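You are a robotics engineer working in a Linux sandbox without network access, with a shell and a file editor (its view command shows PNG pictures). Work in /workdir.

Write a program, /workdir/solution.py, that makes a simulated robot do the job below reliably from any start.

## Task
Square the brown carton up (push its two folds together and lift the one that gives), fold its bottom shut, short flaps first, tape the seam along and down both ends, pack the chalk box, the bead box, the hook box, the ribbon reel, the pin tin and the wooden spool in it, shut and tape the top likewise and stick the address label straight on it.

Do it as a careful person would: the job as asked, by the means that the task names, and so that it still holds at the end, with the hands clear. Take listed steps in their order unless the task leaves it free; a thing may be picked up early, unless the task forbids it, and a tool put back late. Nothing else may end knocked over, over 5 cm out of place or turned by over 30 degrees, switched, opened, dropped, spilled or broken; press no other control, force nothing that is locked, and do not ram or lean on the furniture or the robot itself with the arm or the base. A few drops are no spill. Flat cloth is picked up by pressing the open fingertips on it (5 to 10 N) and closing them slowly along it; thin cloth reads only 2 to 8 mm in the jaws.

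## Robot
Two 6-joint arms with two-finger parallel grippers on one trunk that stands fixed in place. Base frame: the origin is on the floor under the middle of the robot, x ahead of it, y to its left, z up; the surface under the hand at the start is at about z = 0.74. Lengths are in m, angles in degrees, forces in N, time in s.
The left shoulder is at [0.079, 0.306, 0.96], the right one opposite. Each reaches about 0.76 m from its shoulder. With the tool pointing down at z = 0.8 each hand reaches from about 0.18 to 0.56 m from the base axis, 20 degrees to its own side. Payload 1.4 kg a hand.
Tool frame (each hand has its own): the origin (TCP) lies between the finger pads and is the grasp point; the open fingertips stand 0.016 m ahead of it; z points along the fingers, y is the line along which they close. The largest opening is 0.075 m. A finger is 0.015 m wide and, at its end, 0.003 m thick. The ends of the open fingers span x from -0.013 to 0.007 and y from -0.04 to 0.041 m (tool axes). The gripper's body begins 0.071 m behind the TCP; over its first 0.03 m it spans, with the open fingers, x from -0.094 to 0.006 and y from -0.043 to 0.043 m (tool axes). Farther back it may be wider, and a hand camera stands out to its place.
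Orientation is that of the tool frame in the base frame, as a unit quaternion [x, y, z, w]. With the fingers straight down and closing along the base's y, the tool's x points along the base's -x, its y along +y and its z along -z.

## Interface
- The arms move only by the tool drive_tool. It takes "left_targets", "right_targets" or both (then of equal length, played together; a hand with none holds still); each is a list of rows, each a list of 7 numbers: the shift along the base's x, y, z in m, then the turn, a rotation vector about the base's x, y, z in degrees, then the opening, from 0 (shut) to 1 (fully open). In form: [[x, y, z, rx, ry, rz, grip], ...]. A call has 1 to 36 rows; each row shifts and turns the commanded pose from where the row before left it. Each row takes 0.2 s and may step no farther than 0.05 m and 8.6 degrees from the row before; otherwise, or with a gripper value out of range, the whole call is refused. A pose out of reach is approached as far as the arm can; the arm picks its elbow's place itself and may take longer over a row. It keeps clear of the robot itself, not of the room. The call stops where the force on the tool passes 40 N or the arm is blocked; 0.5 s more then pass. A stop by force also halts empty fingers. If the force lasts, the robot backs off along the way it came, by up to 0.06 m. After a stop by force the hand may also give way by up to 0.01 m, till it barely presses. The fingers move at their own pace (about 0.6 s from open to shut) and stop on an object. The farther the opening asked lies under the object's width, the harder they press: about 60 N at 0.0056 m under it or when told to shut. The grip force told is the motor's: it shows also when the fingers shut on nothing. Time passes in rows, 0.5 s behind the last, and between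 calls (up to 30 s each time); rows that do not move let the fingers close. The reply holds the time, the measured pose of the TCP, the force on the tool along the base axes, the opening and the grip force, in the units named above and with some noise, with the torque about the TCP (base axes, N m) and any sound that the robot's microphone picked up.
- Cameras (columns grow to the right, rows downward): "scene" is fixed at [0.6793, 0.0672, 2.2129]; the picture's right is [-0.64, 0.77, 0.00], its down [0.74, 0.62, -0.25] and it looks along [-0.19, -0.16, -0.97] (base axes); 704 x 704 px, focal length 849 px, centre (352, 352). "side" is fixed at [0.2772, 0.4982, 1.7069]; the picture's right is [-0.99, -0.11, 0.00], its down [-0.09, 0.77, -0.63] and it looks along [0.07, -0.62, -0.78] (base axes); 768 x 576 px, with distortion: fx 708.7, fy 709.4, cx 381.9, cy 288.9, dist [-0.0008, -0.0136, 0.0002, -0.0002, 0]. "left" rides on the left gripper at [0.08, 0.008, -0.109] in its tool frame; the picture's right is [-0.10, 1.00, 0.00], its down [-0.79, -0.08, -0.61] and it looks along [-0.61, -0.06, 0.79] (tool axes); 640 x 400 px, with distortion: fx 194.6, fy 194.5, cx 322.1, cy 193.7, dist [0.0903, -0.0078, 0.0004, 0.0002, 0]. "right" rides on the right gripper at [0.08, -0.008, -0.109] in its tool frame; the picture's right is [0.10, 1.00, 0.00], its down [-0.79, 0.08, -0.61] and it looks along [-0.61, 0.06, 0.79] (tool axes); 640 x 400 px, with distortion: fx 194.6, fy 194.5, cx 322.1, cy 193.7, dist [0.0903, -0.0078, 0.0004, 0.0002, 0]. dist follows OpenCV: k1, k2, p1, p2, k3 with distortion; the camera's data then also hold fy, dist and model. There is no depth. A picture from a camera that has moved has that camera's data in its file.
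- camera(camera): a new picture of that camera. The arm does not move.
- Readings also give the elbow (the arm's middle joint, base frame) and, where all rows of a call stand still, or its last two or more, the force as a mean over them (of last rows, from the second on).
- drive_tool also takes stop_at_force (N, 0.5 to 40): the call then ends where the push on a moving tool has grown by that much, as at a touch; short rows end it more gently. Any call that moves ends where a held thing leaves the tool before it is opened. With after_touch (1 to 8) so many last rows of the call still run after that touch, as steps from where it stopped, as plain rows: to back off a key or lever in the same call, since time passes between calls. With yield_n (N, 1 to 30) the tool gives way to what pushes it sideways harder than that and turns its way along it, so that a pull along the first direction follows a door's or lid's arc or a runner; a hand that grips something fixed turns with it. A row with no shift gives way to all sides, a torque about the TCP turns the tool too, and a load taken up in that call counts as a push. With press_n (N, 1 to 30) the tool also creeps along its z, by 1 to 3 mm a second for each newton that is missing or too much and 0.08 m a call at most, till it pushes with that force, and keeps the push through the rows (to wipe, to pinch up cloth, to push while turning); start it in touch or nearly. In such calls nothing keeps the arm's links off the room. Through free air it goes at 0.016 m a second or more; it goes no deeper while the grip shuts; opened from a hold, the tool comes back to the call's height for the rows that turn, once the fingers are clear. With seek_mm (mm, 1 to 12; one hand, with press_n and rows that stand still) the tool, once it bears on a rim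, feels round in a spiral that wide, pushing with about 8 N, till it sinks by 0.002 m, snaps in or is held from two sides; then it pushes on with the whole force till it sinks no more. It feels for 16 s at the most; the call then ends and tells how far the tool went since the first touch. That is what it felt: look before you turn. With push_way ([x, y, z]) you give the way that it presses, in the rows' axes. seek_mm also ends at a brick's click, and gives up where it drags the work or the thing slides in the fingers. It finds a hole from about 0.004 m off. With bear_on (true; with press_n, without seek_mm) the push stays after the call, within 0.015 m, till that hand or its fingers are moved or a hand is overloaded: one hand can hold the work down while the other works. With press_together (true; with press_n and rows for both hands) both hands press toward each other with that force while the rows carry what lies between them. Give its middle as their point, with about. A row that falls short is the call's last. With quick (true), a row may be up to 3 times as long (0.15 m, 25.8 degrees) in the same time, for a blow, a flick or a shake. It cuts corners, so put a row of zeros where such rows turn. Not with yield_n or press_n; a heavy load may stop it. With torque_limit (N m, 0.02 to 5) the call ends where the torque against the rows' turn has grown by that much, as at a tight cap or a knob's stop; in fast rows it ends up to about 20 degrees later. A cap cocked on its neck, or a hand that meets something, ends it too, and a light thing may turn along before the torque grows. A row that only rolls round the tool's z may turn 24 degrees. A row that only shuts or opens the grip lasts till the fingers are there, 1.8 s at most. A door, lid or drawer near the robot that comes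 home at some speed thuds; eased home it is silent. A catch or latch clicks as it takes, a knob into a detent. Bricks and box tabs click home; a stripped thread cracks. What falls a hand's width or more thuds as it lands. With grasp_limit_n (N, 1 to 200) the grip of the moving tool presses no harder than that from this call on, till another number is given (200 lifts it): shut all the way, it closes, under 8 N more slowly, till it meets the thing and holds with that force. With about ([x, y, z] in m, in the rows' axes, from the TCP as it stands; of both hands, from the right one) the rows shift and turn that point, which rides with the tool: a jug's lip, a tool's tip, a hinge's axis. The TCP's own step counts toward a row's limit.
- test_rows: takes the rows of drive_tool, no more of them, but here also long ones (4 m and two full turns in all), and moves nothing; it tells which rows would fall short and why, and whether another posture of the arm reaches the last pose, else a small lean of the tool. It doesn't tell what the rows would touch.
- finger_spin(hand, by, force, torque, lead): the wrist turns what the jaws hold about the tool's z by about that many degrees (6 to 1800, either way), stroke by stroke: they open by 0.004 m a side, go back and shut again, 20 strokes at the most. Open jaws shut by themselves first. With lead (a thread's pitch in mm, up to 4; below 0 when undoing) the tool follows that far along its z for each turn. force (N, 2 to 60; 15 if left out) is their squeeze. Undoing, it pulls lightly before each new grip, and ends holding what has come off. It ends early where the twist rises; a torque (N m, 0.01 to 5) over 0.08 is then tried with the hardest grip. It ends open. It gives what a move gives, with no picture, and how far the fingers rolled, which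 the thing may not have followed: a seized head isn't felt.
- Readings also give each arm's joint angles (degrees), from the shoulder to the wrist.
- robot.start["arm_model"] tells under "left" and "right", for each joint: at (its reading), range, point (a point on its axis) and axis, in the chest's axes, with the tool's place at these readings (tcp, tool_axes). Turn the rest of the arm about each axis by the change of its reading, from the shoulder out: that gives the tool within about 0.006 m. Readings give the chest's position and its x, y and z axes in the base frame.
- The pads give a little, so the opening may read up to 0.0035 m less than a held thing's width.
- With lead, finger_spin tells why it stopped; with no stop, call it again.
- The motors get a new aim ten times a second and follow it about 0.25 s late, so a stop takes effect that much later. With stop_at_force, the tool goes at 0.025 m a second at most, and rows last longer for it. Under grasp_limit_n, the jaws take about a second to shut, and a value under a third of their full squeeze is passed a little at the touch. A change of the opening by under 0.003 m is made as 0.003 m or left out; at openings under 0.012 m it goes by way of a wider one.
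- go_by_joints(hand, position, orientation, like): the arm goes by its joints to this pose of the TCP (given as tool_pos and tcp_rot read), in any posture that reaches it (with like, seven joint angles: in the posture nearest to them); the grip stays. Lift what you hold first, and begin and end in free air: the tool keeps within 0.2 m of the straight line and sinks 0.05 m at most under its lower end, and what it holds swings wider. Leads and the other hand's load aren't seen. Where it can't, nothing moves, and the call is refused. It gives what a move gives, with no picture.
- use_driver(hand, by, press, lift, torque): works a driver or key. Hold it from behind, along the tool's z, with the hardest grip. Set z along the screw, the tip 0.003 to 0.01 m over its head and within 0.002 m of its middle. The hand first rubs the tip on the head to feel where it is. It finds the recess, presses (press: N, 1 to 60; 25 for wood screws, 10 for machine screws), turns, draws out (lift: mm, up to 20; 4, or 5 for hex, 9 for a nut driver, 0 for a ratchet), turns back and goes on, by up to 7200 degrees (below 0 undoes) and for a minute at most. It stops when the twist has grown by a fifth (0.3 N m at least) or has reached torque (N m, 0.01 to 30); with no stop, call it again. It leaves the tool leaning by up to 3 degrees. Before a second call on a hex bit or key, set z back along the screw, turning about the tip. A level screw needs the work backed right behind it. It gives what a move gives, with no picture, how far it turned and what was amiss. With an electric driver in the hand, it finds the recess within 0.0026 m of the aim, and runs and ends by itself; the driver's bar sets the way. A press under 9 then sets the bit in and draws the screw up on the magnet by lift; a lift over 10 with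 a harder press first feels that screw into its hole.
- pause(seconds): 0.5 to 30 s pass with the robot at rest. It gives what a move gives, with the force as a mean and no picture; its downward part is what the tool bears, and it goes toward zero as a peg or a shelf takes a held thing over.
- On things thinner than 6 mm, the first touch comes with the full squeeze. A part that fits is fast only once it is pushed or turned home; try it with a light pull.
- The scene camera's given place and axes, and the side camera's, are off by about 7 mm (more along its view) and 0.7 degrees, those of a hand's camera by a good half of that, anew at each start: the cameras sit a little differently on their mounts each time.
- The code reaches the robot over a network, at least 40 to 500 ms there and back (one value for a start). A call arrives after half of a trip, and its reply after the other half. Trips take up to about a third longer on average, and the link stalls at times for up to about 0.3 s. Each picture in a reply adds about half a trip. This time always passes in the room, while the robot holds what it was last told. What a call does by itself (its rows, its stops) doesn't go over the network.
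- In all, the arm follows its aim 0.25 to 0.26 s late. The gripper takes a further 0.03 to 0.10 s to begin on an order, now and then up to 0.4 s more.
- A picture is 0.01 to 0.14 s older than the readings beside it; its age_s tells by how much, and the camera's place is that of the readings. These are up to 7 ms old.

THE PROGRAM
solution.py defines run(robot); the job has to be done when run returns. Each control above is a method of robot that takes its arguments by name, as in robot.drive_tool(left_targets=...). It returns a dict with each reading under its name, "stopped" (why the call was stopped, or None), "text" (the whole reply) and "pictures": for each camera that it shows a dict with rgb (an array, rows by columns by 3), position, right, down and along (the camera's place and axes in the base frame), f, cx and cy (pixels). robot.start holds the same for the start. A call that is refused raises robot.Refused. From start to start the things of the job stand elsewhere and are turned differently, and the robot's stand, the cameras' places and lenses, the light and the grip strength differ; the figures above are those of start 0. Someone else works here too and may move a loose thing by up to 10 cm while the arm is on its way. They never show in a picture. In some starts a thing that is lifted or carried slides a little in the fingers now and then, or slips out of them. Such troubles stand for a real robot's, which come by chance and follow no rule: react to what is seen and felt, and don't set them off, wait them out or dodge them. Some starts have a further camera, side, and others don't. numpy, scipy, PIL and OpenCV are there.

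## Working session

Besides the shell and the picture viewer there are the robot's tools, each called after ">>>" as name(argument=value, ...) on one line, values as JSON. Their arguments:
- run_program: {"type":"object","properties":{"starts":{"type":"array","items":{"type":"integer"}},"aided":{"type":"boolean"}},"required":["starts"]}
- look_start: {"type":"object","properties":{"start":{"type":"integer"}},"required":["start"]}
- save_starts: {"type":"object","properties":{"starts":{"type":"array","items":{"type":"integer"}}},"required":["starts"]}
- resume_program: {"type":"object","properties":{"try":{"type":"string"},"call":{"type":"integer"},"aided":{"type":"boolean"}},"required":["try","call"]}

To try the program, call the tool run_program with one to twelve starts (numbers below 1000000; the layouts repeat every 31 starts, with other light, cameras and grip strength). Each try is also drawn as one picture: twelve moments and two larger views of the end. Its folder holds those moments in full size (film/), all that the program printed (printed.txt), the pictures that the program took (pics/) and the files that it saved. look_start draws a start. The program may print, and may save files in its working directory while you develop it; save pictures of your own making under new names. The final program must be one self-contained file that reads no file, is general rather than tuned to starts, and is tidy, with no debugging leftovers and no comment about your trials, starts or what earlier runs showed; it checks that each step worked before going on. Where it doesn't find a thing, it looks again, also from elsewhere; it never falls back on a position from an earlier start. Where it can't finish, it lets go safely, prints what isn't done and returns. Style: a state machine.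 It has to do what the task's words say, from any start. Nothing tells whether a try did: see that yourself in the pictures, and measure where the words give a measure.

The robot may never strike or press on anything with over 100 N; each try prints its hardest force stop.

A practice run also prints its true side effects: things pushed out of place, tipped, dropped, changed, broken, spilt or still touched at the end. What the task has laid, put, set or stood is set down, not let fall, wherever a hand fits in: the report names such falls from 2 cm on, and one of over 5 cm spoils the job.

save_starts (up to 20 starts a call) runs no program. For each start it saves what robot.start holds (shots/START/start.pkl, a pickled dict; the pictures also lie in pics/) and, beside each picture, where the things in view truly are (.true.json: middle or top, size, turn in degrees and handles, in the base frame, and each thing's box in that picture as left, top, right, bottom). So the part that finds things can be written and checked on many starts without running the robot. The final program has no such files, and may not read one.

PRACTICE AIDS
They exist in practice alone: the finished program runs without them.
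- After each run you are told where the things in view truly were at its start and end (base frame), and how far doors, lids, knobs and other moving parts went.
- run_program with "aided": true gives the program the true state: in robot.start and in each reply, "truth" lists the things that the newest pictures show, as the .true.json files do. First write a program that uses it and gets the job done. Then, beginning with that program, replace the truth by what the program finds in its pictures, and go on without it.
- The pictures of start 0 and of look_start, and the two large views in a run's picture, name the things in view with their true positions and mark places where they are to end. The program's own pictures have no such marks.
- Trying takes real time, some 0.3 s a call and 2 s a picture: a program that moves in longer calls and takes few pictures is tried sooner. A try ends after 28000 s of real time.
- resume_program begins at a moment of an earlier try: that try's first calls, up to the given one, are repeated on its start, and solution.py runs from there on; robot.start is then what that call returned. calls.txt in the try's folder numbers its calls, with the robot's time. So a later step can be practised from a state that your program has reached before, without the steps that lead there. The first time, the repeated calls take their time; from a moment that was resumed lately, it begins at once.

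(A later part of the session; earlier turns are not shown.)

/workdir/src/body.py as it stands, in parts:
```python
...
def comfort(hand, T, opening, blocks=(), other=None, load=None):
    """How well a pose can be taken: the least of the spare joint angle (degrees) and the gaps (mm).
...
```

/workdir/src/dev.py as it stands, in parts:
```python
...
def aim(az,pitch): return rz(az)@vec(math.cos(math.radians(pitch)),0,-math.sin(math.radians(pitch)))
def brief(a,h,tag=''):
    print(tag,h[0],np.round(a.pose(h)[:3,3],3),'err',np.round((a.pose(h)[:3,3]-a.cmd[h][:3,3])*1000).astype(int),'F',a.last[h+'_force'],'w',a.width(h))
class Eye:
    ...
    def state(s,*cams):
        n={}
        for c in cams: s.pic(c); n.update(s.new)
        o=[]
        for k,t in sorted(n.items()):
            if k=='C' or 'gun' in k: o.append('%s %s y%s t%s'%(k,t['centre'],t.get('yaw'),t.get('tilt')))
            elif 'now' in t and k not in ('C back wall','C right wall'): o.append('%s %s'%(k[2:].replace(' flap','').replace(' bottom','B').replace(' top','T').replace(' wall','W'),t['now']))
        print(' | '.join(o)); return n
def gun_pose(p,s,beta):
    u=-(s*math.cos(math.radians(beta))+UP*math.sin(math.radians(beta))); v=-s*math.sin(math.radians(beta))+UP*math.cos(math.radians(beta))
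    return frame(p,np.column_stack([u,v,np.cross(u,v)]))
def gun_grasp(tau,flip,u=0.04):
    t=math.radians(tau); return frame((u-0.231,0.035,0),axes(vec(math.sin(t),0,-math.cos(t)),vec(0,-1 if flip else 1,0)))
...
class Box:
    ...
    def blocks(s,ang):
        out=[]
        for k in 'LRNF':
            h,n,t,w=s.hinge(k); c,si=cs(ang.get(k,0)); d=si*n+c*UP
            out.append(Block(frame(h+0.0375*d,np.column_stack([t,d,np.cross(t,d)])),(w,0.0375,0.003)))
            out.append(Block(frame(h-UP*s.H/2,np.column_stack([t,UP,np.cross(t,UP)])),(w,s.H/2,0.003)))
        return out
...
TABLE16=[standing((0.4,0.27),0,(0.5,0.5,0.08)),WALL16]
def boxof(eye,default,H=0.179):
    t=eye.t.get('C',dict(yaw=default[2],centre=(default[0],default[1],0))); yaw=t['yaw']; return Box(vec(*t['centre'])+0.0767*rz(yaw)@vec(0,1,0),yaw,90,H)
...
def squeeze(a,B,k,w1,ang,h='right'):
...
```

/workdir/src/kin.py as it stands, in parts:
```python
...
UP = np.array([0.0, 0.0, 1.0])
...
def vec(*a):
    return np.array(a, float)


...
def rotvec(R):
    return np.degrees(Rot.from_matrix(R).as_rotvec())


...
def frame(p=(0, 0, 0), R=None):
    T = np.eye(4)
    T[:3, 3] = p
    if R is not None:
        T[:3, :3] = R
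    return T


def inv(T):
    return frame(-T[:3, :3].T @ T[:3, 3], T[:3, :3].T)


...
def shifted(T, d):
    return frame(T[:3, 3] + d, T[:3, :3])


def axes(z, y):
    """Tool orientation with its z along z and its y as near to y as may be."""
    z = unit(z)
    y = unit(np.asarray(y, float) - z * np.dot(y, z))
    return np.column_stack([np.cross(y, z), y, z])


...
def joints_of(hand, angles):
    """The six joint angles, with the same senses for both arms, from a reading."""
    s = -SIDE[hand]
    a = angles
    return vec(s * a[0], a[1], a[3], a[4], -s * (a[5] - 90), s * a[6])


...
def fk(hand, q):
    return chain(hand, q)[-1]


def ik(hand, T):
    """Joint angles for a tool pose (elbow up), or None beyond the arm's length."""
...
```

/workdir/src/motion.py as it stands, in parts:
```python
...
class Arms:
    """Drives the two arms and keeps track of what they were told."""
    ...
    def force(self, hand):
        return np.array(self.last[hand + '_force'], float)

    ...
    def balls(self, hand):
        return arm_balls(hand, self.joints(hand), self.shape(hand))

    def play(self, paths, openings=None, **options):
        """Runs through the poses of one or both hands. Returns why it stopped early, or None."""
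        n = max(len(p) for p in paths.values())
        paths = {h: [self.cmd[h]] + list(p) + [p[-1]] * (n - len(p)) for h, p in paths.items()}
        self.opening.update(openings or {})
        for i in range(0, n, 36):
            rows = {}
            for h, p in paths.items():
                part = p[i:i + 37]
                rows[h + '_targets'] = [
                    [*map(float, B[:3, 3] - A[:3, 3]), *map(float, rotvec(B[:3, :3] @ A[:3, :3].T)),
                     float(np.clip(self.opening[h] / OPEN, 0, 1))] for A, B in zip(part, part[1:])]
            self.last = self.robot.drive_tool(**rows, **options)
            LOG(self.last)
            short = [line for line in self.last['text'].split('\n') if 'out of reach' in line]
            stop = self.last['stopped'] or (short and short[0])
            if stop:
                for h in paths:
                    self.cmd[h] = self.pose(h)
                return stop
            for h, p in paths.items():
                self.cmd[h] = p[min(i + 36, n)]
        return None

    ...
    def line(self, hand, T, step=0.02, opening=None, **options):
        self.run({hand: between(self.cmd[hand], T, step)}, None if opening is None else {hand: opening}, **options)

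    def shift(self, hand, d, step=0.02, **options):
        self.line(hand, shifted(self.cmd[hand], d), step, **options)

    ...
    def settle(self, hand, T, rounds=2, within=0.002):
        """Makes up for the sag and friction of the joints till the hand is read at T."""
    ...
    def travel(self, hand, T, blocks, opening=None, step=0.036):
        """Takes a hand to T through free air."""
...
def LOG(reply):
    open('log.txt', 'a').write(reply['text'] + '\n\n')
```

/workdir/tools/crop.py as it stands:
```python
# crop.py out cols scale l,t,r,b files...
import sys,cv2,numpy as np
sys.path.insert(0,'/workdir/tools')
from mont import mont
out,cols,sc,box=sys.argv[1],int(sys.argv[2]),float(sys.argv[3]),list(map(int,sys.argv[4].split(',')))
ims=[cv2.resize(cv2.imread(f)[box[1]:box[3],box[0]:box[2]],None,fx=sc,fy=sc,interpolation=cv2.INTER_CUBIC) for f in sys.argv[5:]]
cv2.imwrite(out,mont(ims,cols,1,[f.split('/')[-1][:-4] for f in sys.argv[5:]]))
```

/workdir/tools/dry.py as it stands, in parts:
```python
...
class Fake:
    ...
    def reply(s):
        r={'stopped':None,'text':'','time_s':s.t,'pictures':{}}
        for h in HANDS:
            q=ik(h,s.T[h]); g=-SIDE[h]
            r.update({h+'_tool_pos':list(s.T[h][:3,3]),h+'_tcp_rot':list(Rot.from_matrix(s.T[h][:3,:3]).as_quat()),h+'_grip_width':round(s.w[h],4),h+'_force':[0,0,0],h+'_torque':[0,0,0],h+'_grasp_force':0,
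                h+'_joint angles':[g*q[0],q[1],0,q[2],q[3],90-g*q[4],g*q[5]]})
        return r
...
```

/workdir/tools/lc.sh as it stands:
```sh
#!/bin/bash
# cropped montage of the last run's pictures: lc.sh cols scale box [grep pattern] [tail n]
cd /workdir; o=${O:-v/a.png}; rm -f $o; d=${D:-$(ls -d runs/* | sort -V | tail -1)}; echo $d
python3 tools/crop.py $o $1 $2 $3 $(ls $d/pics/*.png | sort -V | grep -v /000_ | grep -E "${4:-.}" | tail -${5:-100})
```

View /workdir/v/a.png

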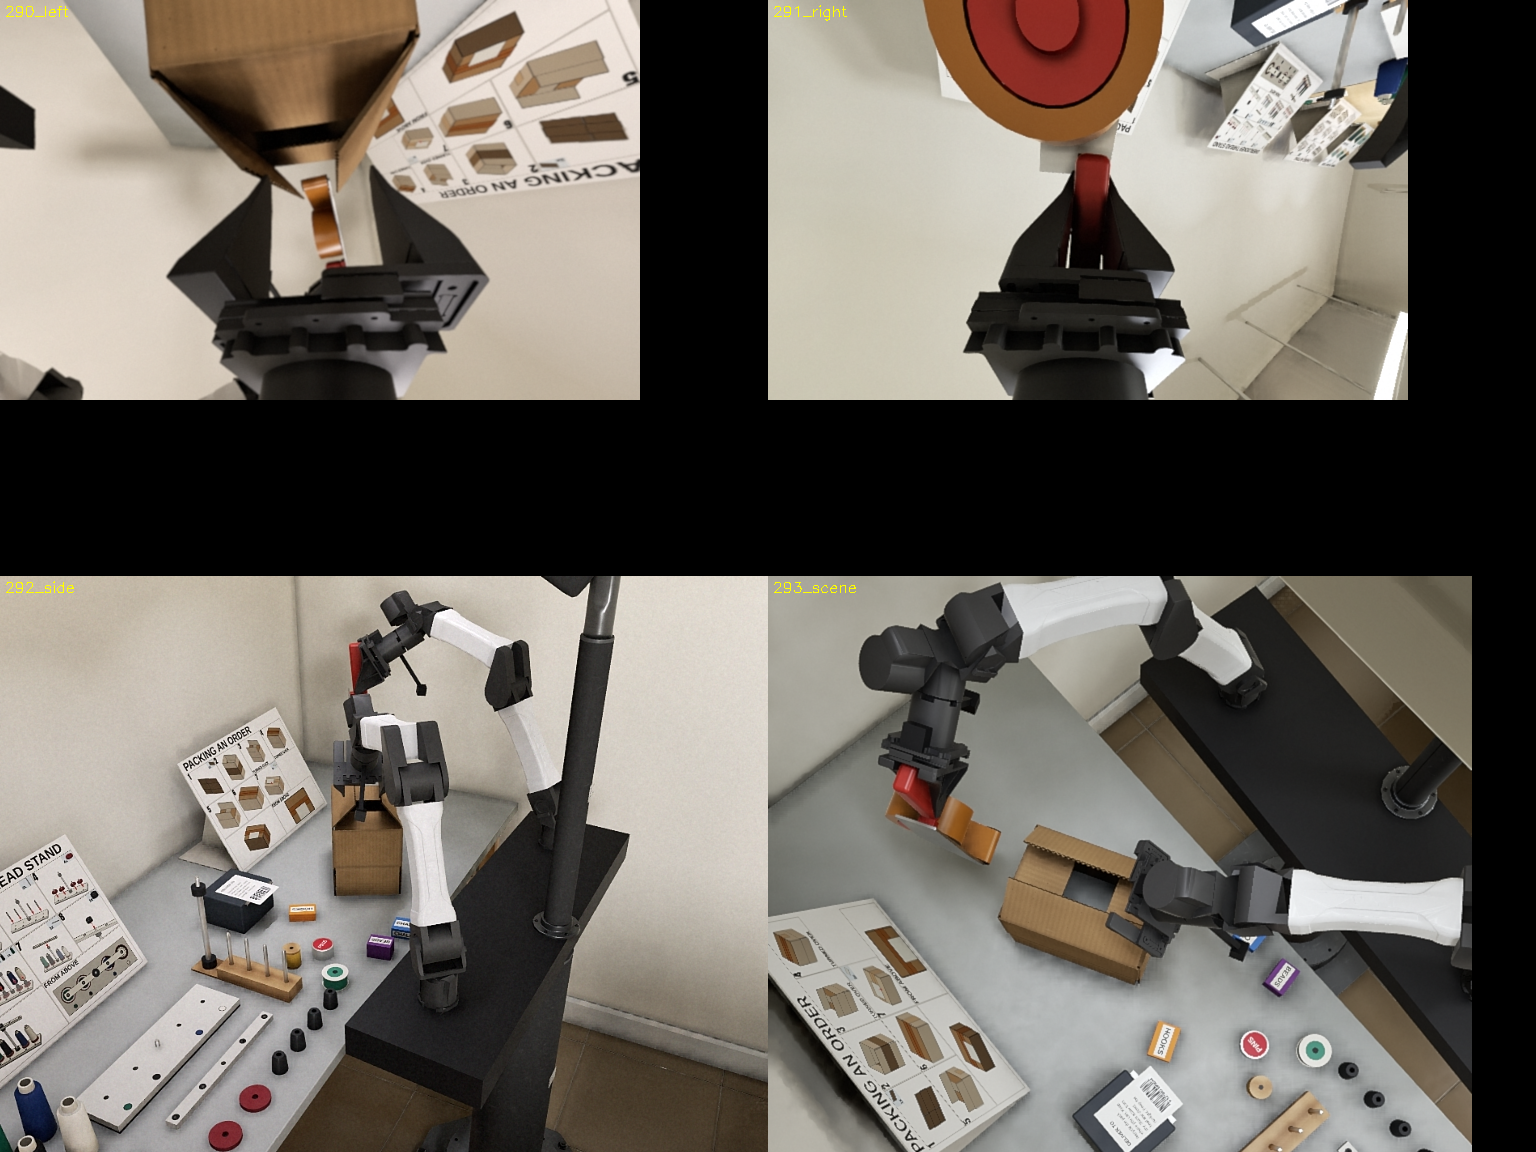

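```bash
cd /workdir; cat > solution.py <<'E'
import sys; sys.path.insert(0,'/workdir/src')
from dev import *
def run(robot):
    a=Arms(robot); eye=Eye(robot); D=(0.406,-0.197,-57); h='right'; a.opening[h]=0
    B=boxof(eye,D); l='left'
    a.shift(l,-0.008*B.f); a.shift(l,-0.03*UP,0.005); brief(a,l); eye.state(l)
    a.shift(l,-0.02*UP,0.005,opening=0.055); brief(a,l); eye.state(l)
    for i in range(6):
        a.shift(l,-0.01*UP,0.005,opening=0.045); brief(a,l)
        if a.force(l)[2]>17: break
    eye.state(l); B=boxof(eye,D); top=B.c+UP*B.H; s=-B.e
    def W(x,z,b=88): return gun_pose(top+x*B.e+z*UP,s,b)@gun_grasp(25,1,0.04)
    a.line(h,W(0.15,-0.05),0.01); a.settle(h,W(0.15,-0.05)); brief(a,h); eye.state('scene')
    off=a.cmd[h]@inv(W(0.15,-0.05))
    for x,z in ((0.13,-0.05),(0.115,-0.05),(0.10,-0.05),(0.10,-0.015)):
        a.line(h,off@W(x,z),0.004); brief(a,h,(x,z)); print([t for t in a.last['text'].split('\n') if 'ound' in t]); eye.state('scene')
E
python3 tools/dry.py 052
```

```text
DRY ok 14 calls 21 s
```

>>> resume_program(try="052_start16", call=244, aided=true)

```text
start 16: the program crashed; ended at 443 s after 12 calls; force stops 0; side effects: np carton left bottom is still touched; np carton back bottom is still touched; np gun is still touched; picture: runs/053_start16/film.png
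truly, at the start (base frame, m): brown carton middle [0.431, -0.122, 0.742], turned -86.0 degrees; chalk box middle [0.266, 0.022, 0.752], turned -166.0 degrees; brown carton inside top [0.387, -0.125, 0.818], turned -86.0 degrees; bead box middle [0.279, 0.111, 0.757], turned 15.0 degrees; hook box middle [0.496, 0.079, 0.75], turned 34.0 degrees; ribbon reel middle [0.31, 0.235, 0.754], turned 18.0 degrees; pin tin middle [0.382, 0.17, 0.753], turned -86.0 degrees; wooden spool middle [0.418, 0.228, 0.76], turned -174.0 degrees; address label middle [0.594, 0.14, 0.815], turned -86.0 degrees; brown carton left bottom flap middle [0.344, -0.093, 0.748], turned to 0.0 degrees (shut 90.0, open 0.0); brown carton front bottom flap middle [0.343, -0.128, 0.742], turned to 0.0 degrees (shut 90.0, open 0.0); spool rod middle [0.377, 0.305, 0.794], turned -86.0 degrees; brown carton left wall middle [0.429, -0.087, 0.748], turned to 2.0 degrees (shut 90.0, open 0.0); brown carton back bottom flap middle [0.353, -0.278, 0.751], turned to 0.0 degrees (shut 90.0, open 0.0); cone holder middle [0.284, 0.294, 0.757], turned -86.0 degrees; spool rod middle [0.418, 0.308, 0.794], turned -86.0 degrees
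truly, at the end (base frame, m): brown carton middle [0.392, -0.223, 0.866], turned -53.0 degrees; chalk box middle [0.266, 0.022, 0.752], turned -166.0 degrees; brown carton inside top [0.453, -0.176, 0.911], turned -53.0 degrees; bead box middle [0.279, 0.111, 0.757], turned 15.0 degrees; hook box middle [0.496, 0.079, 0.75], turned 34.0 degrees; ribbon reel middle [0.31, 0.235, 0.754], turned 18.0 degrees; pin tin middle [0.382, 0.17, 0.753], turned -86.0 degrees; wooden spool middle [0.418, 0.228, 0.76], turned -174.0 degrees; address label middle [0.594, 0.14, 0.815], turned -86.0 degrees; brown carton left bottom flap middle [0.409, -0.119, 0.911], turned to 93.2 degrees (shut 90.0, open 0.0); brown carton back bottom flap middle [0.495, -0.148, 0.945], turned to 42.5 degrees (shut 90.0, open 0.0); red tape gun middle [0.579, -0.339, 1.074], turned -176.0 degrees; brown carton back wall middle [0.516, -0.133, 0.866], turned to 91.3 degrees (shut 90.0, open 0.0); brown carton left wall middle [0.386, -0.089, 0.866], turned to 88.7 degrees (shut 90.0, open 0.0); brown carton front bottom flap middle [0.41, -0.209, 0.947], turned to 37.4 degrees (shut 90.0, open 0.0); brown carton right bottom flap middle [0.499, -0.236, 0.912], turned to 91.5 degrees (shut 90.0, open 0.0)
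truly, parts that move: brown carton left bottom flap turns from 90 (shut) to 0 (open) degrees: 0 at the start, 0 to 93.2 on the way, 93.2 at the end; brown carton front bottom flap turns from 90 (shut) to 0 (open) degrees: 0 at the start, 0 to 37.8 on the way, 37.4 at the end; brown carton left wall turns from 90 (shut) to 0 (open) degrees: 2 at the start, 2 to 92.1 on the way, 88.7 at the end; brown carton back bottom flap turns from 90 (shut) to 0 (open) degrees: 0 at the start, 0 to 52 on the way, 42.5 at the end; brown carton back wall turns from 90 (shut) to 0 (open) degrees: 87.9 at the start, 87.9 to 91.3 on the way, 91.3 at the end; brown carton left top flap turns from 90 (shut) to 0 (open) degrees: 0 at the start, 0 to 0 on the way, 0 at the end; brown carton right bottom flap turns from 90 (shut) to 0 (open) degrees: 91.5 at the start, 91.5 to 91.5 on the way, 91.5 at the end
 l [ 0.418 -0.09   0.974] err [-2  1  0] F [-0.5, 0.6, -0.1] w 0.0746
C [0.398, -0.206, 0.866] y-53.0 t90 | backB 42.3 | frontB 37.6 | leftB 85.9 | leftW 89.7 | rightB 91.5 | red tape gun [0.587, -0.339, 1.082] y-173.0 t86
 l [ 0.424 -0.093  0.961] err [ 4 -2  7] F [0.3, 0.6, 3.5] w 0.0547
C [0.395, -0.209, 0.866] y-52.0 t90 | backB 50.0 | frontB 37.5 | leftB 86.4 | leftW 89.3 | rightB 91.5 | red tape gun [0.587, -0.339, 1.082] y-173.0 t86
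 l [ 0.428 -0.093  0.955] err [ 9 -3 10] F [-0.7, 0.7, 6.6] w 0.0451
 l [ 0.432 -0.096  0.953] err [12 -6 18] F [-1.6, 3.0, 10.2] w 0.0451
 l [ 0.436 -0.1    0.95 ] err [17 -9 26] F [-2.1, 3.5, 13.4] w 0.0454
 l [ 0.442 -0.104  0.946] err [ 23 -13  32] F [-2.6, 5.0, 14.9] w 0.0456
 l [ 0.447 -0.105  0.941] err [ 28 -14  36] F [1.2, 3.1, 11.6] w 0.0451
Traceback (most recent call last):
  File "solution.py", line 9, in run
    a.shift(l,-0.01*UP,0.005,opening=0.045); brief(a,l)
    ~~~~~~~^^^^^^^^^^^^^^^^^^^^^^^^^^^^^^^^
  File "/workdir/src/motion.py", line 100, in shift
    self.line(hand, shifted(self.cmd[hand], d), step, **options)
    ~~~~~~~~~^^^^^^^^^^^^^^^^^^^^^^^^^^^^^^^^^^^^^^^^^^^^^^^^^^^
  File "/workdir/src/motion.py", line 97, in line
    self.run({hand: between(self.cmd[hand], T, step)}, None if opening is None else {hand: opening}, **options)
    ~~~~~~~~^^^^^^^^^^^^^^^^^^^^^^^^^^^^^^^^^^^^^^^^^^^^^^^^^^^^^^^^^^^^^^^^^^^^^^^^^^^^^^^^^^^^^^^^^^^^^^^^^^^
  File "/workdir/src/motion.py", line 94, in run
    raise Trouble(stop)
motion.Trouble: stopped in row 1 (left hand): the held thing left the tool; the commanded pose is now the measured one
```

```bash
cd /workdir; tail -3 runs/053_start16/calls.txt; tools/lc.sh 3 1.4 40,130,400,430
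```

```text
254 441.0 s drive_tool
255 442.2 s drive_tool
256 443.2 s drive_tool
runs/053_start16
```

View /workdir/v/a.png

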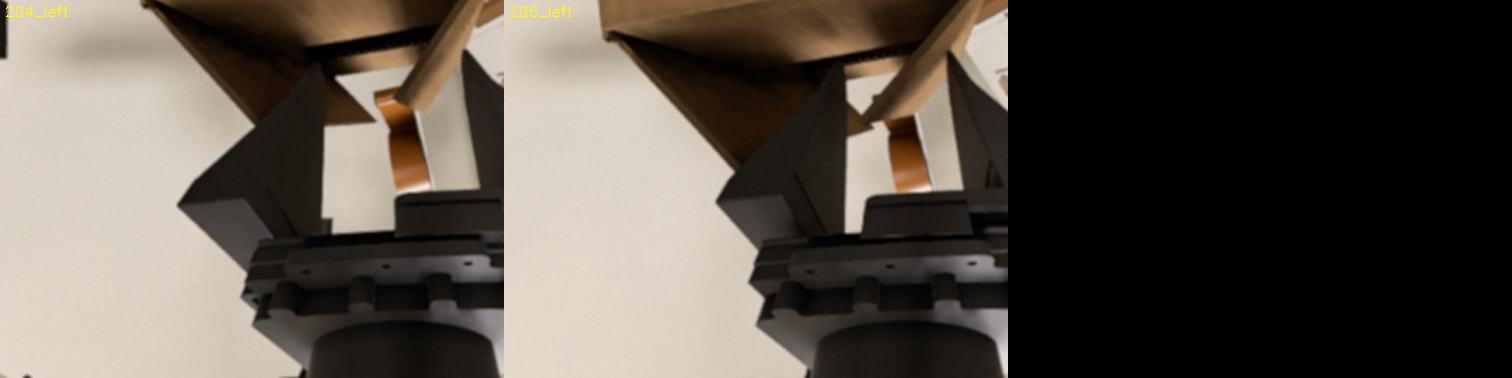

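```bash
cd /workdir
python3 - <<'E'
s=open('src/motion.py').read()
s=s.replace("LOG(self.last)","LOG(self.last, {h: p[min(i + 36, n)] for h, p in paths.items()})")
s=s[:s.index('def LOG')]+'''def LOG(reply, cmd):
    import pickle
    open('log.txt', 'a').write(reply['text'] + '\\n\\n')
    pickle.dump(({k: v for k, v in reply.items() if k != 'pictures'}, cmd), open('log.pkl', 'ab'))
'''
open('src/motion.py','w').write(s)
E
cat > solution.py <<'E'
import sys; sys.path.insert(0,'/workdir/src')
from dev import *
def run(robot):
    a=Arms(robot); eye=Eye(robot); D=(0.408,-0.196,-57); h='right'; a.opening[h]=0
    B=boxof(eye,D); l='left'; top=B.c+UP*B.H
    Ls=[]
    for sg in (1,-1):
        R=axes(aim(B.yaw,10),sg*UP); L=frame(top-0.07*B.e+0.085*UP-R@vec(-0.044,-sg*0.043,-0.075),R)
        Ls.append((min(comfort(l,shifted(L,-d*UP),0,TABLE16,a.balls(h)) for d in (0,0.1)),sg,L))
    print([x[:2] for x in Ls],file=sys.stderr); L=max(Ls)[2]
    a.travel(l,L,B.blocks(dict(L=90,R=90,F=42,N=36))+TABLE16,0.01); a.settle(l,L); eye.state(l,'side')
    a.shift(l,-0.04*UP,0.006); brief(a,l); eye.state(l)
    a.shift(l,-0.03*UP,0.006); brief(a,l); eye.state(l)
    for i in range(5):
        a.shift(l,-0.012*UP,0.006); brief(a,l)
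        if a.force(l)[2]>18: break
    eye.state(l,'side','scene')
E
python3 tools/dry.py 052 3
```

```text
[(25.83981864302821, 1), (30.160181356971776, -1)]
DRY ok 9 calls 20 s
```

>>> resume_program(try="052_start16", call=242, aided=true)

```text
start 16: the program ran to its end; ended at 450 s after 18 calls; force stops 0; side effects: np gun is still touched; np carton back bottom is still touched; np carton front bottom is still touched; picture: runs/054_start16/film.png
truly, at the start (base frame, m): brown carton middle [0.431, -0.122, 0.742], turned -86.0 degrees; chalk box middle [0.266, 0.022, 0.752], turned -166.0 degrees; brown carton inside top [0.387, -0.125, 0.818], turned -86.0 degrees; bead box middle [0.279, 0.111, 0.757], turned 15.0 degrees; hook box middle [0.496, 0.079, 0.75], turned 34.0 degrees; ribbon reel middle [0.31, 0.235, 0.754], turned 18.0 degrees; pin tin middle [0.382, 0.17, 0.753], turned -86.0 degrees; wooden spool middle [0.418, 0.228, 0.76], turned -174.0 degrees; address label middle [0.594, 0.14, 0.815], turned -86.0 degrees; brown carton left bottom flap middle [0.344, -0.093, 0.748], turned to 0.0 degrees (shut 90.0, open 0.0); brown carton front bottom flap middle [0.343, -0.128, 0.742], turned to 0.0 degrees (shut 90.0, open 0.0); spool rod middle [0.377, 0.305, 0.794], turned -86.0 degrees; brown carton left wall middle [0.429, -0.087, 0.748], turned to 2.0 degrees (shut 90.0, open 0.0); brown carton back bottom flap middle [0.353, -0.278, 0.751], turned to 0.0 degrees (shut 90.0, open 0.0); cone holder middle [0.284, 0.294, 0.757], turned -86.0 degrees; spool rod middle [0.418, 0.308, 0.794], turned -86.0 degrees
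truly, at the end (base frame, m): brown carton middle [0.412, -0.208, 0.866], turned -57.0 degrees; chalk box middle [0.266, 0.022, 0.752], turned -166.0 degrees; brown carton inside top [0.476, -0.166, 0.911], turned -57.0 degrees; bead box middle [0.279, 0.111, 0.757], turned 15.0 degrees; hook box middle [0.496, 0.079, 0.75], turned 34.0 degrees; ribbon reel middle [0.31, 0.235, 0.754], turned 18.0 degrees; pin tin middle [0.382, 0.17, 0.753], turned -86.0 degrees; wooden spool middle [0.418, 0.228, 0.76], turned -174.0 degrees; address label middle [0.594, 0.14, 0.815], turned -86.0 degrees; brown carton front bottom flap middle [0.444, -0.187, 0.917], turned to 90.3 degrees (shut 90.0, open 0.0); red tape gun middle [0.587, -0.339, 1.082], turned -173.0 degrees; brown carton right bottom flap middle [0.516, -0.227, 0.912], turned to 91.5 degrees (shut 90.0, open 0.0); brown carton back bottom flap middle [0.508, -0.144, 0.919], turned to 87.6 degrees (shut 90.0, open 0.0); brown carton left bottom flap middle [0.435, -0.104, 0.913], turned to 90.0 degrees (shut 90.0, open 0.0); brown carton right wall middle [0.537, -0.259, 0.866], turned to 90.4 degrees (shut 90.0, open 0.0); brown carton back wall middle [0.539, -0.123, 0.866], turned to 89.6 degrees (shut 90.0, open 0.0)
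truly, parts that move: brown carton left bottom flap turns from 90 (shut) to 0 (open) degrees: 0 at the start, 0 to 90 on the way, 90 at the end; brown carton front bottom flap turns from 90 (shut) to 0 (open) degrees: 0 at the start, 0 to 90.3 on the way, 90.3 at the end; brown carton left wall turns from 90 (shut) to 0 (open) degrees: 2 at the start, 2 to 92.1 on the way, 92.1 at the end; brown carton back bottom flap turns from 90 (shut) to 0 (open) degrees: 0 at the start, 0 to 87.6 on the way, 87.6 at the end; brown carton back wall turns from 90 (shut) to 0 (open) degrees: 87.9 at the start, 87.9 to 89.9 on the way, 89.6 at the end; brown carton left top flap turns from 90 (shut) to 0 (open) degrees: 0 at the start, 0 to 0 on the way, 0 at the end; brown carton right bottom flap turns from 90 (shut) to 0 (open) degrees: 91.5 at the start, 91.5 to 91.5 on the way, 91.5 at the end; brown carton right wall turns from 90 (shut) to 0 (open) degrees: 92.1 at the start, 90.1 to 92.1 on the way, 90.4 at the end
[(25.83981864302821, 1), (30.160181356971776, -1)]
C [0.408, -0.196, 0.866] y-57.0 t90 | backB 42.4 | frontB 36.2 | leftB 88.4 | rightB 91.5 | red tape gun [0.587, -0.339, 1.082] y-173.0 t86
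 l [ 0.443 -0.188  1.012] err [ 3 -1 22] F [-3.1, 3.5, 6.7] w 0.0094
C [0.402, -0.204, 0.866] y-57.0 t90 | backB 43.2 | frontB 52.4 | leftB 87.0 | rightB 91.5 | red tape gun [0.587, -0.339, 1.082] y-173.0 t86
 l [ 0.441 -0.191  0.993] err [ 1 -4 32] F [-1.7, -0.6, 8.9] w 0.0094
C [0.406, -0.201, 0.866] y-57.0 t90 | backB 65.0 | frontB 66.8 | leftB 88.1 | rightB 91.5 | red tape gun [0.587, -0.339, 1.082] y-173.0 t86
 l [ 0.441 -0.191  0.981] err [ 1 -3 33] F [-2.9, 1.6, 10.9] w 0.0094
 l [ 0.442 -0.191  0.974] err [ 1 -3 37] F [-2.9, 0.2, 9.9] w 0.0094
 l [ 0.442 -0.191  0.97 ] err [ 2 -4 46] F [-5.0, 4.0, 14.6] w 0.0094
 l [ 0.442 -0.192  0.972] err [ 2 -5 59] F [-4.9, 4.8, 17.7] w 0.0094
 l [ 0.442 -0.193  0.974] err [ 2 -5 73] F [-4.9, 6.2, 20.7] w 0.0094
C [0.412, -0.208, 0.866] y-57.0 t90 | backB 87.6 | frontB 90.3 | leftB 90.0 | rightB 91.5 | red tape gun [0.587, -0.339, 1.082] y-173.0 t86
```

```bash
cd /workdir; tail -4 runs/054_start16/calls.txt; tools/lc.sh 3 0.8 0,0,640,440
```

```text
257 448.7 s drive_tool
258 448.9 s camera
259 449.3 s camera
260 449.7 s camera
runs/054_start16
```

View /workdir/v/a.png

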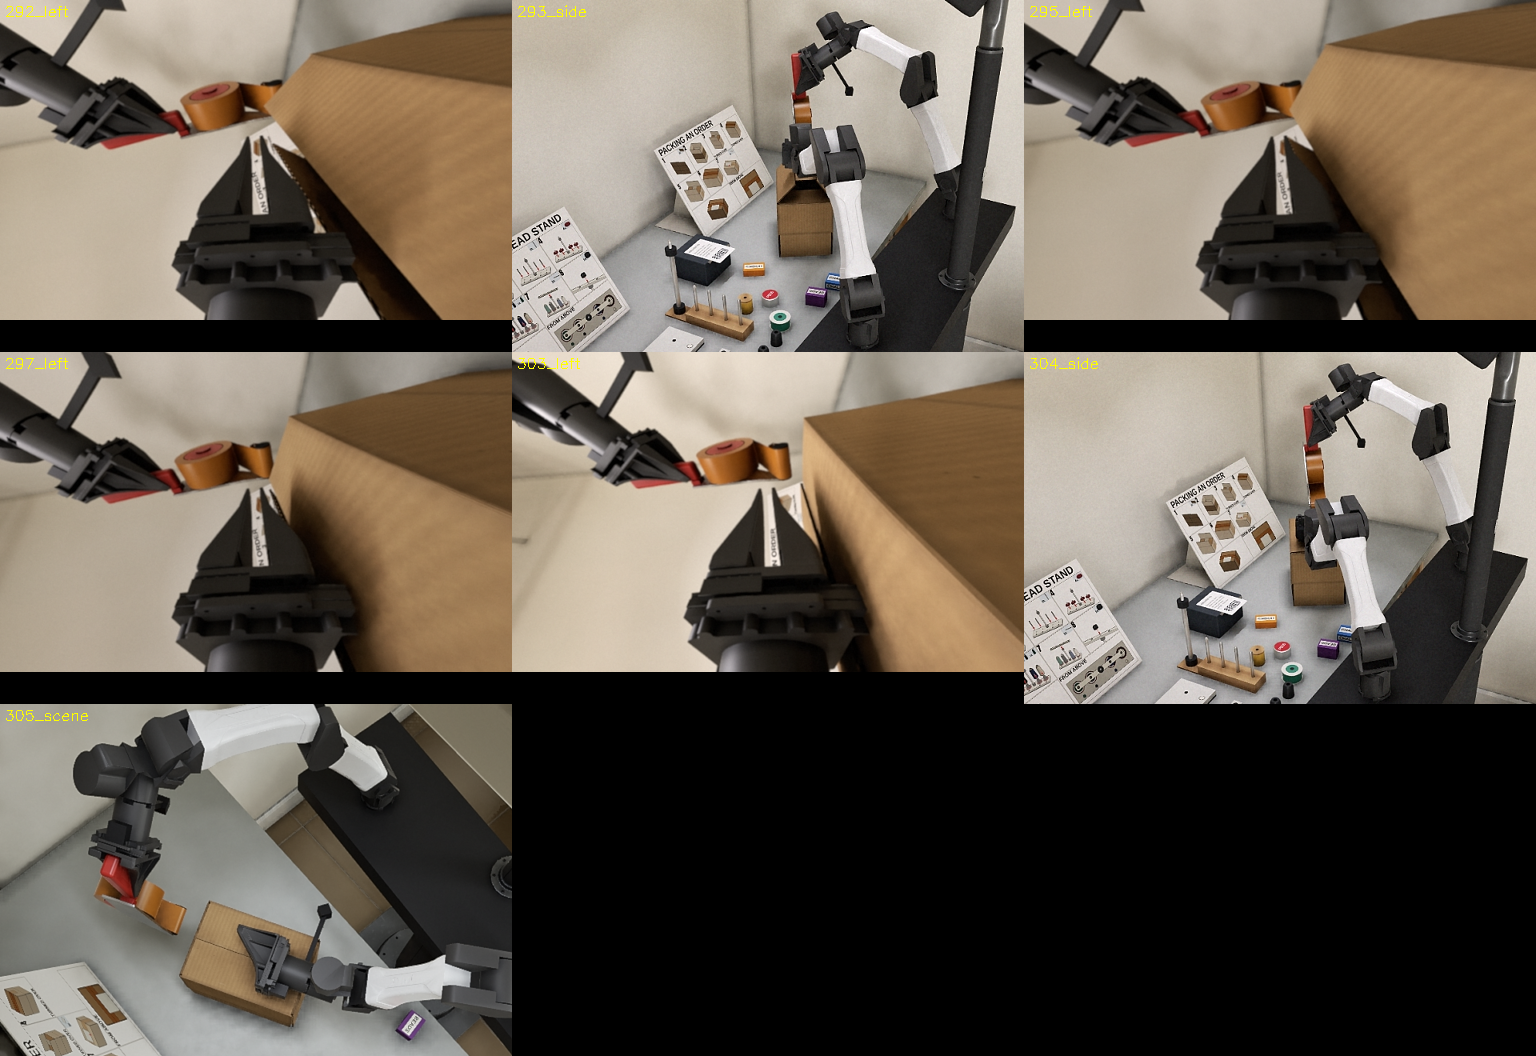

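```bash
cd /workdir
cat > solution.py <<'E'
import sys; sys.path.insert(0,'/workdir/src')
from dev import *
def run(robot):
    a=Arms(robot); eye=Eye(robot); D=(0.412,-0.208,-57); h='right'; a.opening[h]=0
    B=boxof(eye,D); top=B.c+UP*B.H; s=-B.e
    def W(x,z,b=88): return gun_pose(top+x*B.e+z*UP,s,b)@gun_grasp(25,1,0.04)
    a.line(h,W(0.155,-0.05),0.01); a.settle(h,W(0.155,-0.05)); brief(a,h); eye.state('scene')
    off=a.cmd[h]@inv(W(0.155,-0.05))
    for x,z in ((0.125,-0.05),(0.10,-0.05),(0.085,-0.05),(0.085,-0.015),(0.1,0.015),(0.085,0.005),(0.07,-0.005)):
        a.line(h,off@W(x,z),0.004); brief(a,h,(x,z)); print([t for t in a.last['text'].split('\n') if not t.startswith(('left_','right_','time','chest'))]); eye.state('scene')
    eye.state('left')
E
python3 tools/dry.py 054
cat > v/kp.py <<'E'
import sys,pickle,glob; sys.path.insert(0,'src')
from dev import *
def jac(h,q):
    T=fk(h,q); J=np.zeros((6,6))
    for i in range(6):
        U=fk(h,q+np.eye(6)[i]*0.01); J[:3,i]=(U[:3,3]-T[:3,3])/math.radians(0.01); J[3:,i]=rotvec(U[:3,:3]@T[:3,:3].T)/0.01
    return J
def logs(run):
    f=open(glob.glob('runs/%s*/log.pkl'%run)[0],'rb')
    while True:
        try: yield pickle.load(f)
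        except EOFError: return
if __name__=='__main__':
  np.set_printoptions(linewidth=200,suppress=True)
  for run in sys.argv[1:]:
    for r,cmd in logs(run):
        for h in cmd:
            q=joints_of(h,r[h+'_joint angles']); T=frame(r[h+'_tool_pos'],Rot.from_quat(r[h+'_tcp_rot']).as_matrix())
            tau=jac(h,q).T@np.r_[r[h+'_force'],r[h+'_torque']]
            print(h[0],np.round(ik(h,T)-ik(h,cmd[h]),1),np.round(tau,2))
E
python3 v/kp.py 054
```

```text
l [ 0.2  0.1 -0.9  0.9 -0.1 -0.5] [-0.02 -0.06  0.01  0.02 -0.02 -0.05]
l [ 0.  -0.2 -0.7  1.1  0.3 -0.4] [-0.2  -0.14  0.02 -0.02 -0.05 -0.03]
l [ 0.1 -0.3 -0.7  1.5  0.3 -0.3] [ 0.42 -0.7  -0.4  -0.19  0.08 -0.06]
l [ 0.1 -1.  -0.6 -1.8  0.2 -0.3] [-0.06 -3.63 -1.59 -0.77 -0.23 -0.13]
l [-0.1 -1.2 -0.7 -3.5 -0.4 -0.4] [-0.87 -4.66 -3.   -1.32 -0.15 -0.17]
l [-0.  -1.2 -0.6 -4.2 -0.6 -0.5] [-0.62 -5.81 -3.28 -1.64 -0.23 -0.21]
l [ 0.  -1.4 -0.4 -4.6 -0.7 -1. ] [-1.18 -5.2  -2.99 -1.46 -0.33 -0.31]
l [ 0.1 -1.5 -0.4 -6.6 -0.9 -1.9] [-0.78 -7.57 -3.67 -2.05 -0.49 -0.53]
l [ 0.1 -1.8 -0.7 -8.5 -0.9 -2.8] [-0.44 -9.27 -4.65 -2.63 -0.4  -0.68]
l [  0.   -2.2  -0.9 -10.5  -1.   -3.8] [  0.09 -10.64  -5.2   -2.92  -0.29  -0.81]DRY ok 8 calls 17 s
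```

>>> resume_program(try="054_start16", call=257, aided=true)

```text
start 16: the program ran to its end; ended at 472 s after 19 calls; force stops 0; side effects: np gun is still touched; np carton back bottom is still touched; np carton front bottom is still touched; picture: runs/055_start16/film.png
truly, at the start (base frame, m): brown carton middle [0.431, -0.122, 0.742], turned -86.0 degrees; chalk box middle [0.266, 0.022, 0.752], turned -166.0 degrees; brown carton inside top [0.387, -0.125, 0.818], turned -86.0 degrees; bead box middle [0.279, 0.111, 0.757], turned 15.0 degrees; hook box middle [0.496, 0.079, 0.75], turned 34.0 degrees; ribbon reel middle [0.31, 0.235, 0.754], turned 18.0 degrees; pin tin middle [0.382, 0.17, 0.753], turned -86.0 degrees; wooden spool middle [0.418, 0.228, 0.76], turned -174.0 degrees; address label middle [0.594, 0.14, 0.815], turned -86.0 degrees; brown carton left bottom flap middle [0.344, -0.093, 0.748], turned to 0.0 degrees (shut 90.0, open 0.0); brown carton front bottom flap middle [0.343, -0.128, 0.742], turned to 0.0 degrees (shut 90.0, open 0.0); spool rod middle [0.377, 0.305, 0.794], turned -86.0 degrees; brown carton left wall middle [0.429, -0.087, 0.748], turned to 2.0 degrees (shut 90.0, open 0.0); brown carton back bottom flap middle [0.353, -0.278, 0.751], turned to 0.0 degrees (shut 90.0, open 0.0); cone holder middle [0.284, 0.294, 0.757], turned -86.0 degrees; spool rod middle [0.418, 0.308, 0.794], turned -86.0 degrees
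truly, at the end (base frame, m): brown carton middle [0.412, -0.208, 0.866], turned -57.0 degrees; chalk box middle [0.266, 0.022, 0.752], turned -166.0 degrees; brown carton inside top [0.476, -0.166, 0.911], turned -57.0 degrees; bead box middle [0.279, 0.111, 0.757], turned 15.0 degrees; hook box middle [0.496, 0.079, 0.75], turned 34.0 degrees; ribbon reel middle [0.31, 0.235, 0.754], turned 18.0 degrees; pin tin middle [0.382, 0.17, 0.753], turned -86.0 degrees; wooden spool middle [0.418, 0.228, 0.76], turned -174.0 degrees; address label middle [0.594, 0.14, 0.815], turned -86.0 degrees; brown carton front bottom flap middle [0.444, -0.187, 0.917], turned to 90.3 degrees (shut 90.0, open 0.0); red tape gun middle [0.565, -0.283, 1.072], turned -32.0 degrees; brown carton right bottom flap middle [0.516, -0.227, 0.912], turned to 91.5 degrees (shut 90.0, open 0.0); brown carton back bottom flap middle [0.508, -0.144, 0.919], turned to 87.7 degrees (shut 90.0, open 0.0); brown carton left bottom flap middle [0.435, -0.104, 0.913], turned to 90.0 degrees (shut 90.0, open 0.0); brown carton right wall middle [0.537, -0.259, 0.866], turned to 90.4 degrees (shut 90.0, open 0.0); brown carton back wall middle [0.539, -0.123, 0.866], turned to 89.6 degrees (shut 90.0, open 0.0)
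truly, parts that move: brown carton left bottom flap turns from 90 (shut) to 0 (open) degrees: 0 at the start, 0 to 90 on the way, 90 at the end; brown carton front bottom flap turns from 90 (shut) to 0 (open) degrees: 0 at the start, 0 to 90.3 on the way, 90.3 at the end; brown carton left wall turns from 90 (shut) to 0 (open) degrees: 2 at the start, 2 to 92.1 on the way, 92.1 at the end; brown carton back bottom flap turns from 90 (shut) to 0 (open) degrees: 0 at the start, 0 to 87.7 on the way, 87.7 at the end; brown carton back wall turns from 90 (shut) to 0 (open) degrees: 87.9 at the start, 87.9 to 89.9 on the way, 89.6 at the end; brown carton left top flap turns from 90 (shut) to 0 (open) degrees: 0 at the start, 0 to 0 on the way, 0 at the end; brown carton right bottom flap turns from 90 (shut) to 0 (open) degrees: 91.5 at the start, 91.5 to 91.5 on the way, 91.5 at the end; brown carton right wall turns from 90 (shut) to 0 (open) degrees: 92.1 at the start, 90.1 to 92.1 on the way, 90.4 at the end
 r [ 0.576 -0.32   1.059] err [ 1 -1 -7] F [2.2, -0.6, -4.0] w 0.0218
C [0.412, -0.208, 0.866] y-57.0 t90 | backB 87.7 | frontB 90.3 | leftB 90.0 | rightB 91.5 | red tape gun [0.588, -0.333, 1.001] y118.0 t90
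(0.125, -0.05) r [ 0.56  -0.296  1.062] err [ 2 -2 -4] F [3.0, -1.3, -3.4] w 0.0218
["right joints allow a turn about the tool's z of: [140.0, -90.0]"]
C [0.412, -0.208, 0.866] y-57.0 t90 | backB 87.7 | frontB 90.3 | leftB 90.0 | rightB 91.5 | red tape gun [0.573, -0.312, 1.003] y-33.0 t90
(0.1, -0.05) r [ 0.553 -0.284  1.066] err [  8 -11   0] F [2.6, -2.9, -3.7] w 0.0218
["right joints allow a turn about the tool's z of: [140.0, -90.0]"]
C [0.412, -0.208, 0.866] y-57.0 t90 | backB 87.7 | frontB 90.3 | leftB 90.0 | rightB 91.5 | red tape gun [0.567, -0.304, 1.008] y-51.0 t90
(0.085, -0.05) r [ 0.548 -0.276  1.068] err [ 11 -15   2] F [5.0, -3.1, -3.5] w 0.0218
["right joints allow a turn about the tool's z of: [140.0, -100.0]"]
C [0.412, -0.208, 0.866] y-57.0 t90 | backB 87.7 | frontB 90.3 | leftB 90.0 | rightB 91.5 | red tape gun [0.564, -0.298, 1.011] y-51.0 t91
(0.085, -0.015) r [ 0.548 -0.275  1.104] err [ 12 -15   3] F [0.0, -1.9, -5.1] w 0.0218
["right joints allow a turn about the tool's z of: [140.0, -100.0]", 'heard: rip']
C [0.412, -0.208, 0.866] y-57.0 t90 | backB 87.7 | frontB 90.3 | leftB 90.0 | rightB 91.5 | red tape gun [0.564, -0.297, 1.047] y-50.0 t91
(0.1, 0.015) r [ 0.55  -0.279  1.132] err [ 6 -6  1] F [-1.5, 0.6, -5.2] w 0.0218
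["right joints allow a turn about the tool's z of: [140.0, -90.0]"]
C [0.412, -0.208, 0.866] y-57.0 t90 | backB 87.7 | frontB 90.3 | leftB 90.0 | rightB 91.5 | red tape gun [0.564, -0.296, 1.074] y-39.0 t91
(0.085, 0.005) r [ 0.548 -0.272  1.127] err [ 12 -11   6] F [3.7, -2.3, 0.4] w 0.0218
["right joints allow a turn about the tool's z of: [140.0, -100.0]", 'heard: rip']
C [0.412, -0.208, 0.866] y-57.0 t90 | backB 87.7 | frontB 90.3 | leftB 90.0 | rightB 91.5 | red tape gun [0.564, -0.293, 1.07] y-39.0 t92
(0.07, -0.005) r [ 0.546 -0.26   1.128] err [ 18 -12  17] F [2.9, -3.4, 1.7] w 0.0218
["right joints allow a turn about the tool's z of: [140.0, -100.0]"]
C [0.412, -0.208, 0.866] y-57.0 t90 | backB 87.7 | frontB 90.3 | leftB 90.0 | rightB 91.5 | red tape gun [0.565, -0.283, 1.072] y-32.0 t94
C [0.412, -0.208, 0.866] y-57.0 t90 | backB 87.7 | frontB 90.3 | leftB 90.0 | rightB 91.5 | red tape gun [0.565, -0.283, 1.072] y-32.0 t94
```

```bash
cd /workdir; tail -4 runs/055_start16/calls.txt; tools/lc.sh 3 2 110,170,370,370;  python3 v/kp.py 055
```

```text
273 468.9 s camera
274 470.9 s drive_tool
275 471.1 s camera
276 471.5 s camera
runs/055_start16
r [ 0.1  0.7 -0.2  0.3 -0.7  0.1] [-0.59  2.05  0.92  0.07 -0.5  -0.03]
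r [ 0.   0.7 -0.1  0.4 -0.5  0.1] [-0.28  2.25  1.36  0.35 -0.37  0.02]
r [-0.   0.7 -0.5  0.5 -0.3 -0.5] [-0.62  1.97  0.96  0.12 -0.47 -0.11]
r [-0.3  0.6 -0.4 -1.1 -2.2 -2.1] [-1.49  1.84  0.92  0.02 -0.85 -0.44]
r [-0.4  0.4 -0.2 -2.1 -3.4 -3.6] [-1.6   1.78  0.3  -0.52 -0.98 -0.74]
r [-0.3  0.5 -0.3 -2.2 -3.4 -3.6] [-0.93  2.02  1.82  0.53 -0.67 -0.58]
r [-0.1  0.3 -0.1 -1.1 -1.3 -1.5] [ 0.28  2.1   2.27  1.08 -0.11  0.02]
r [-0.4  0.7 -0.8 -2.3 -2.  -2.4] [-1.22  0.42 -0.59 -0.66 -0.65 -0.41]
r [-0.3  0.5 -1.1 -4.4 -2.5 -3.5] [-1.78 -0.36 -1.14 -0.82 -0.82 -0.59]
```

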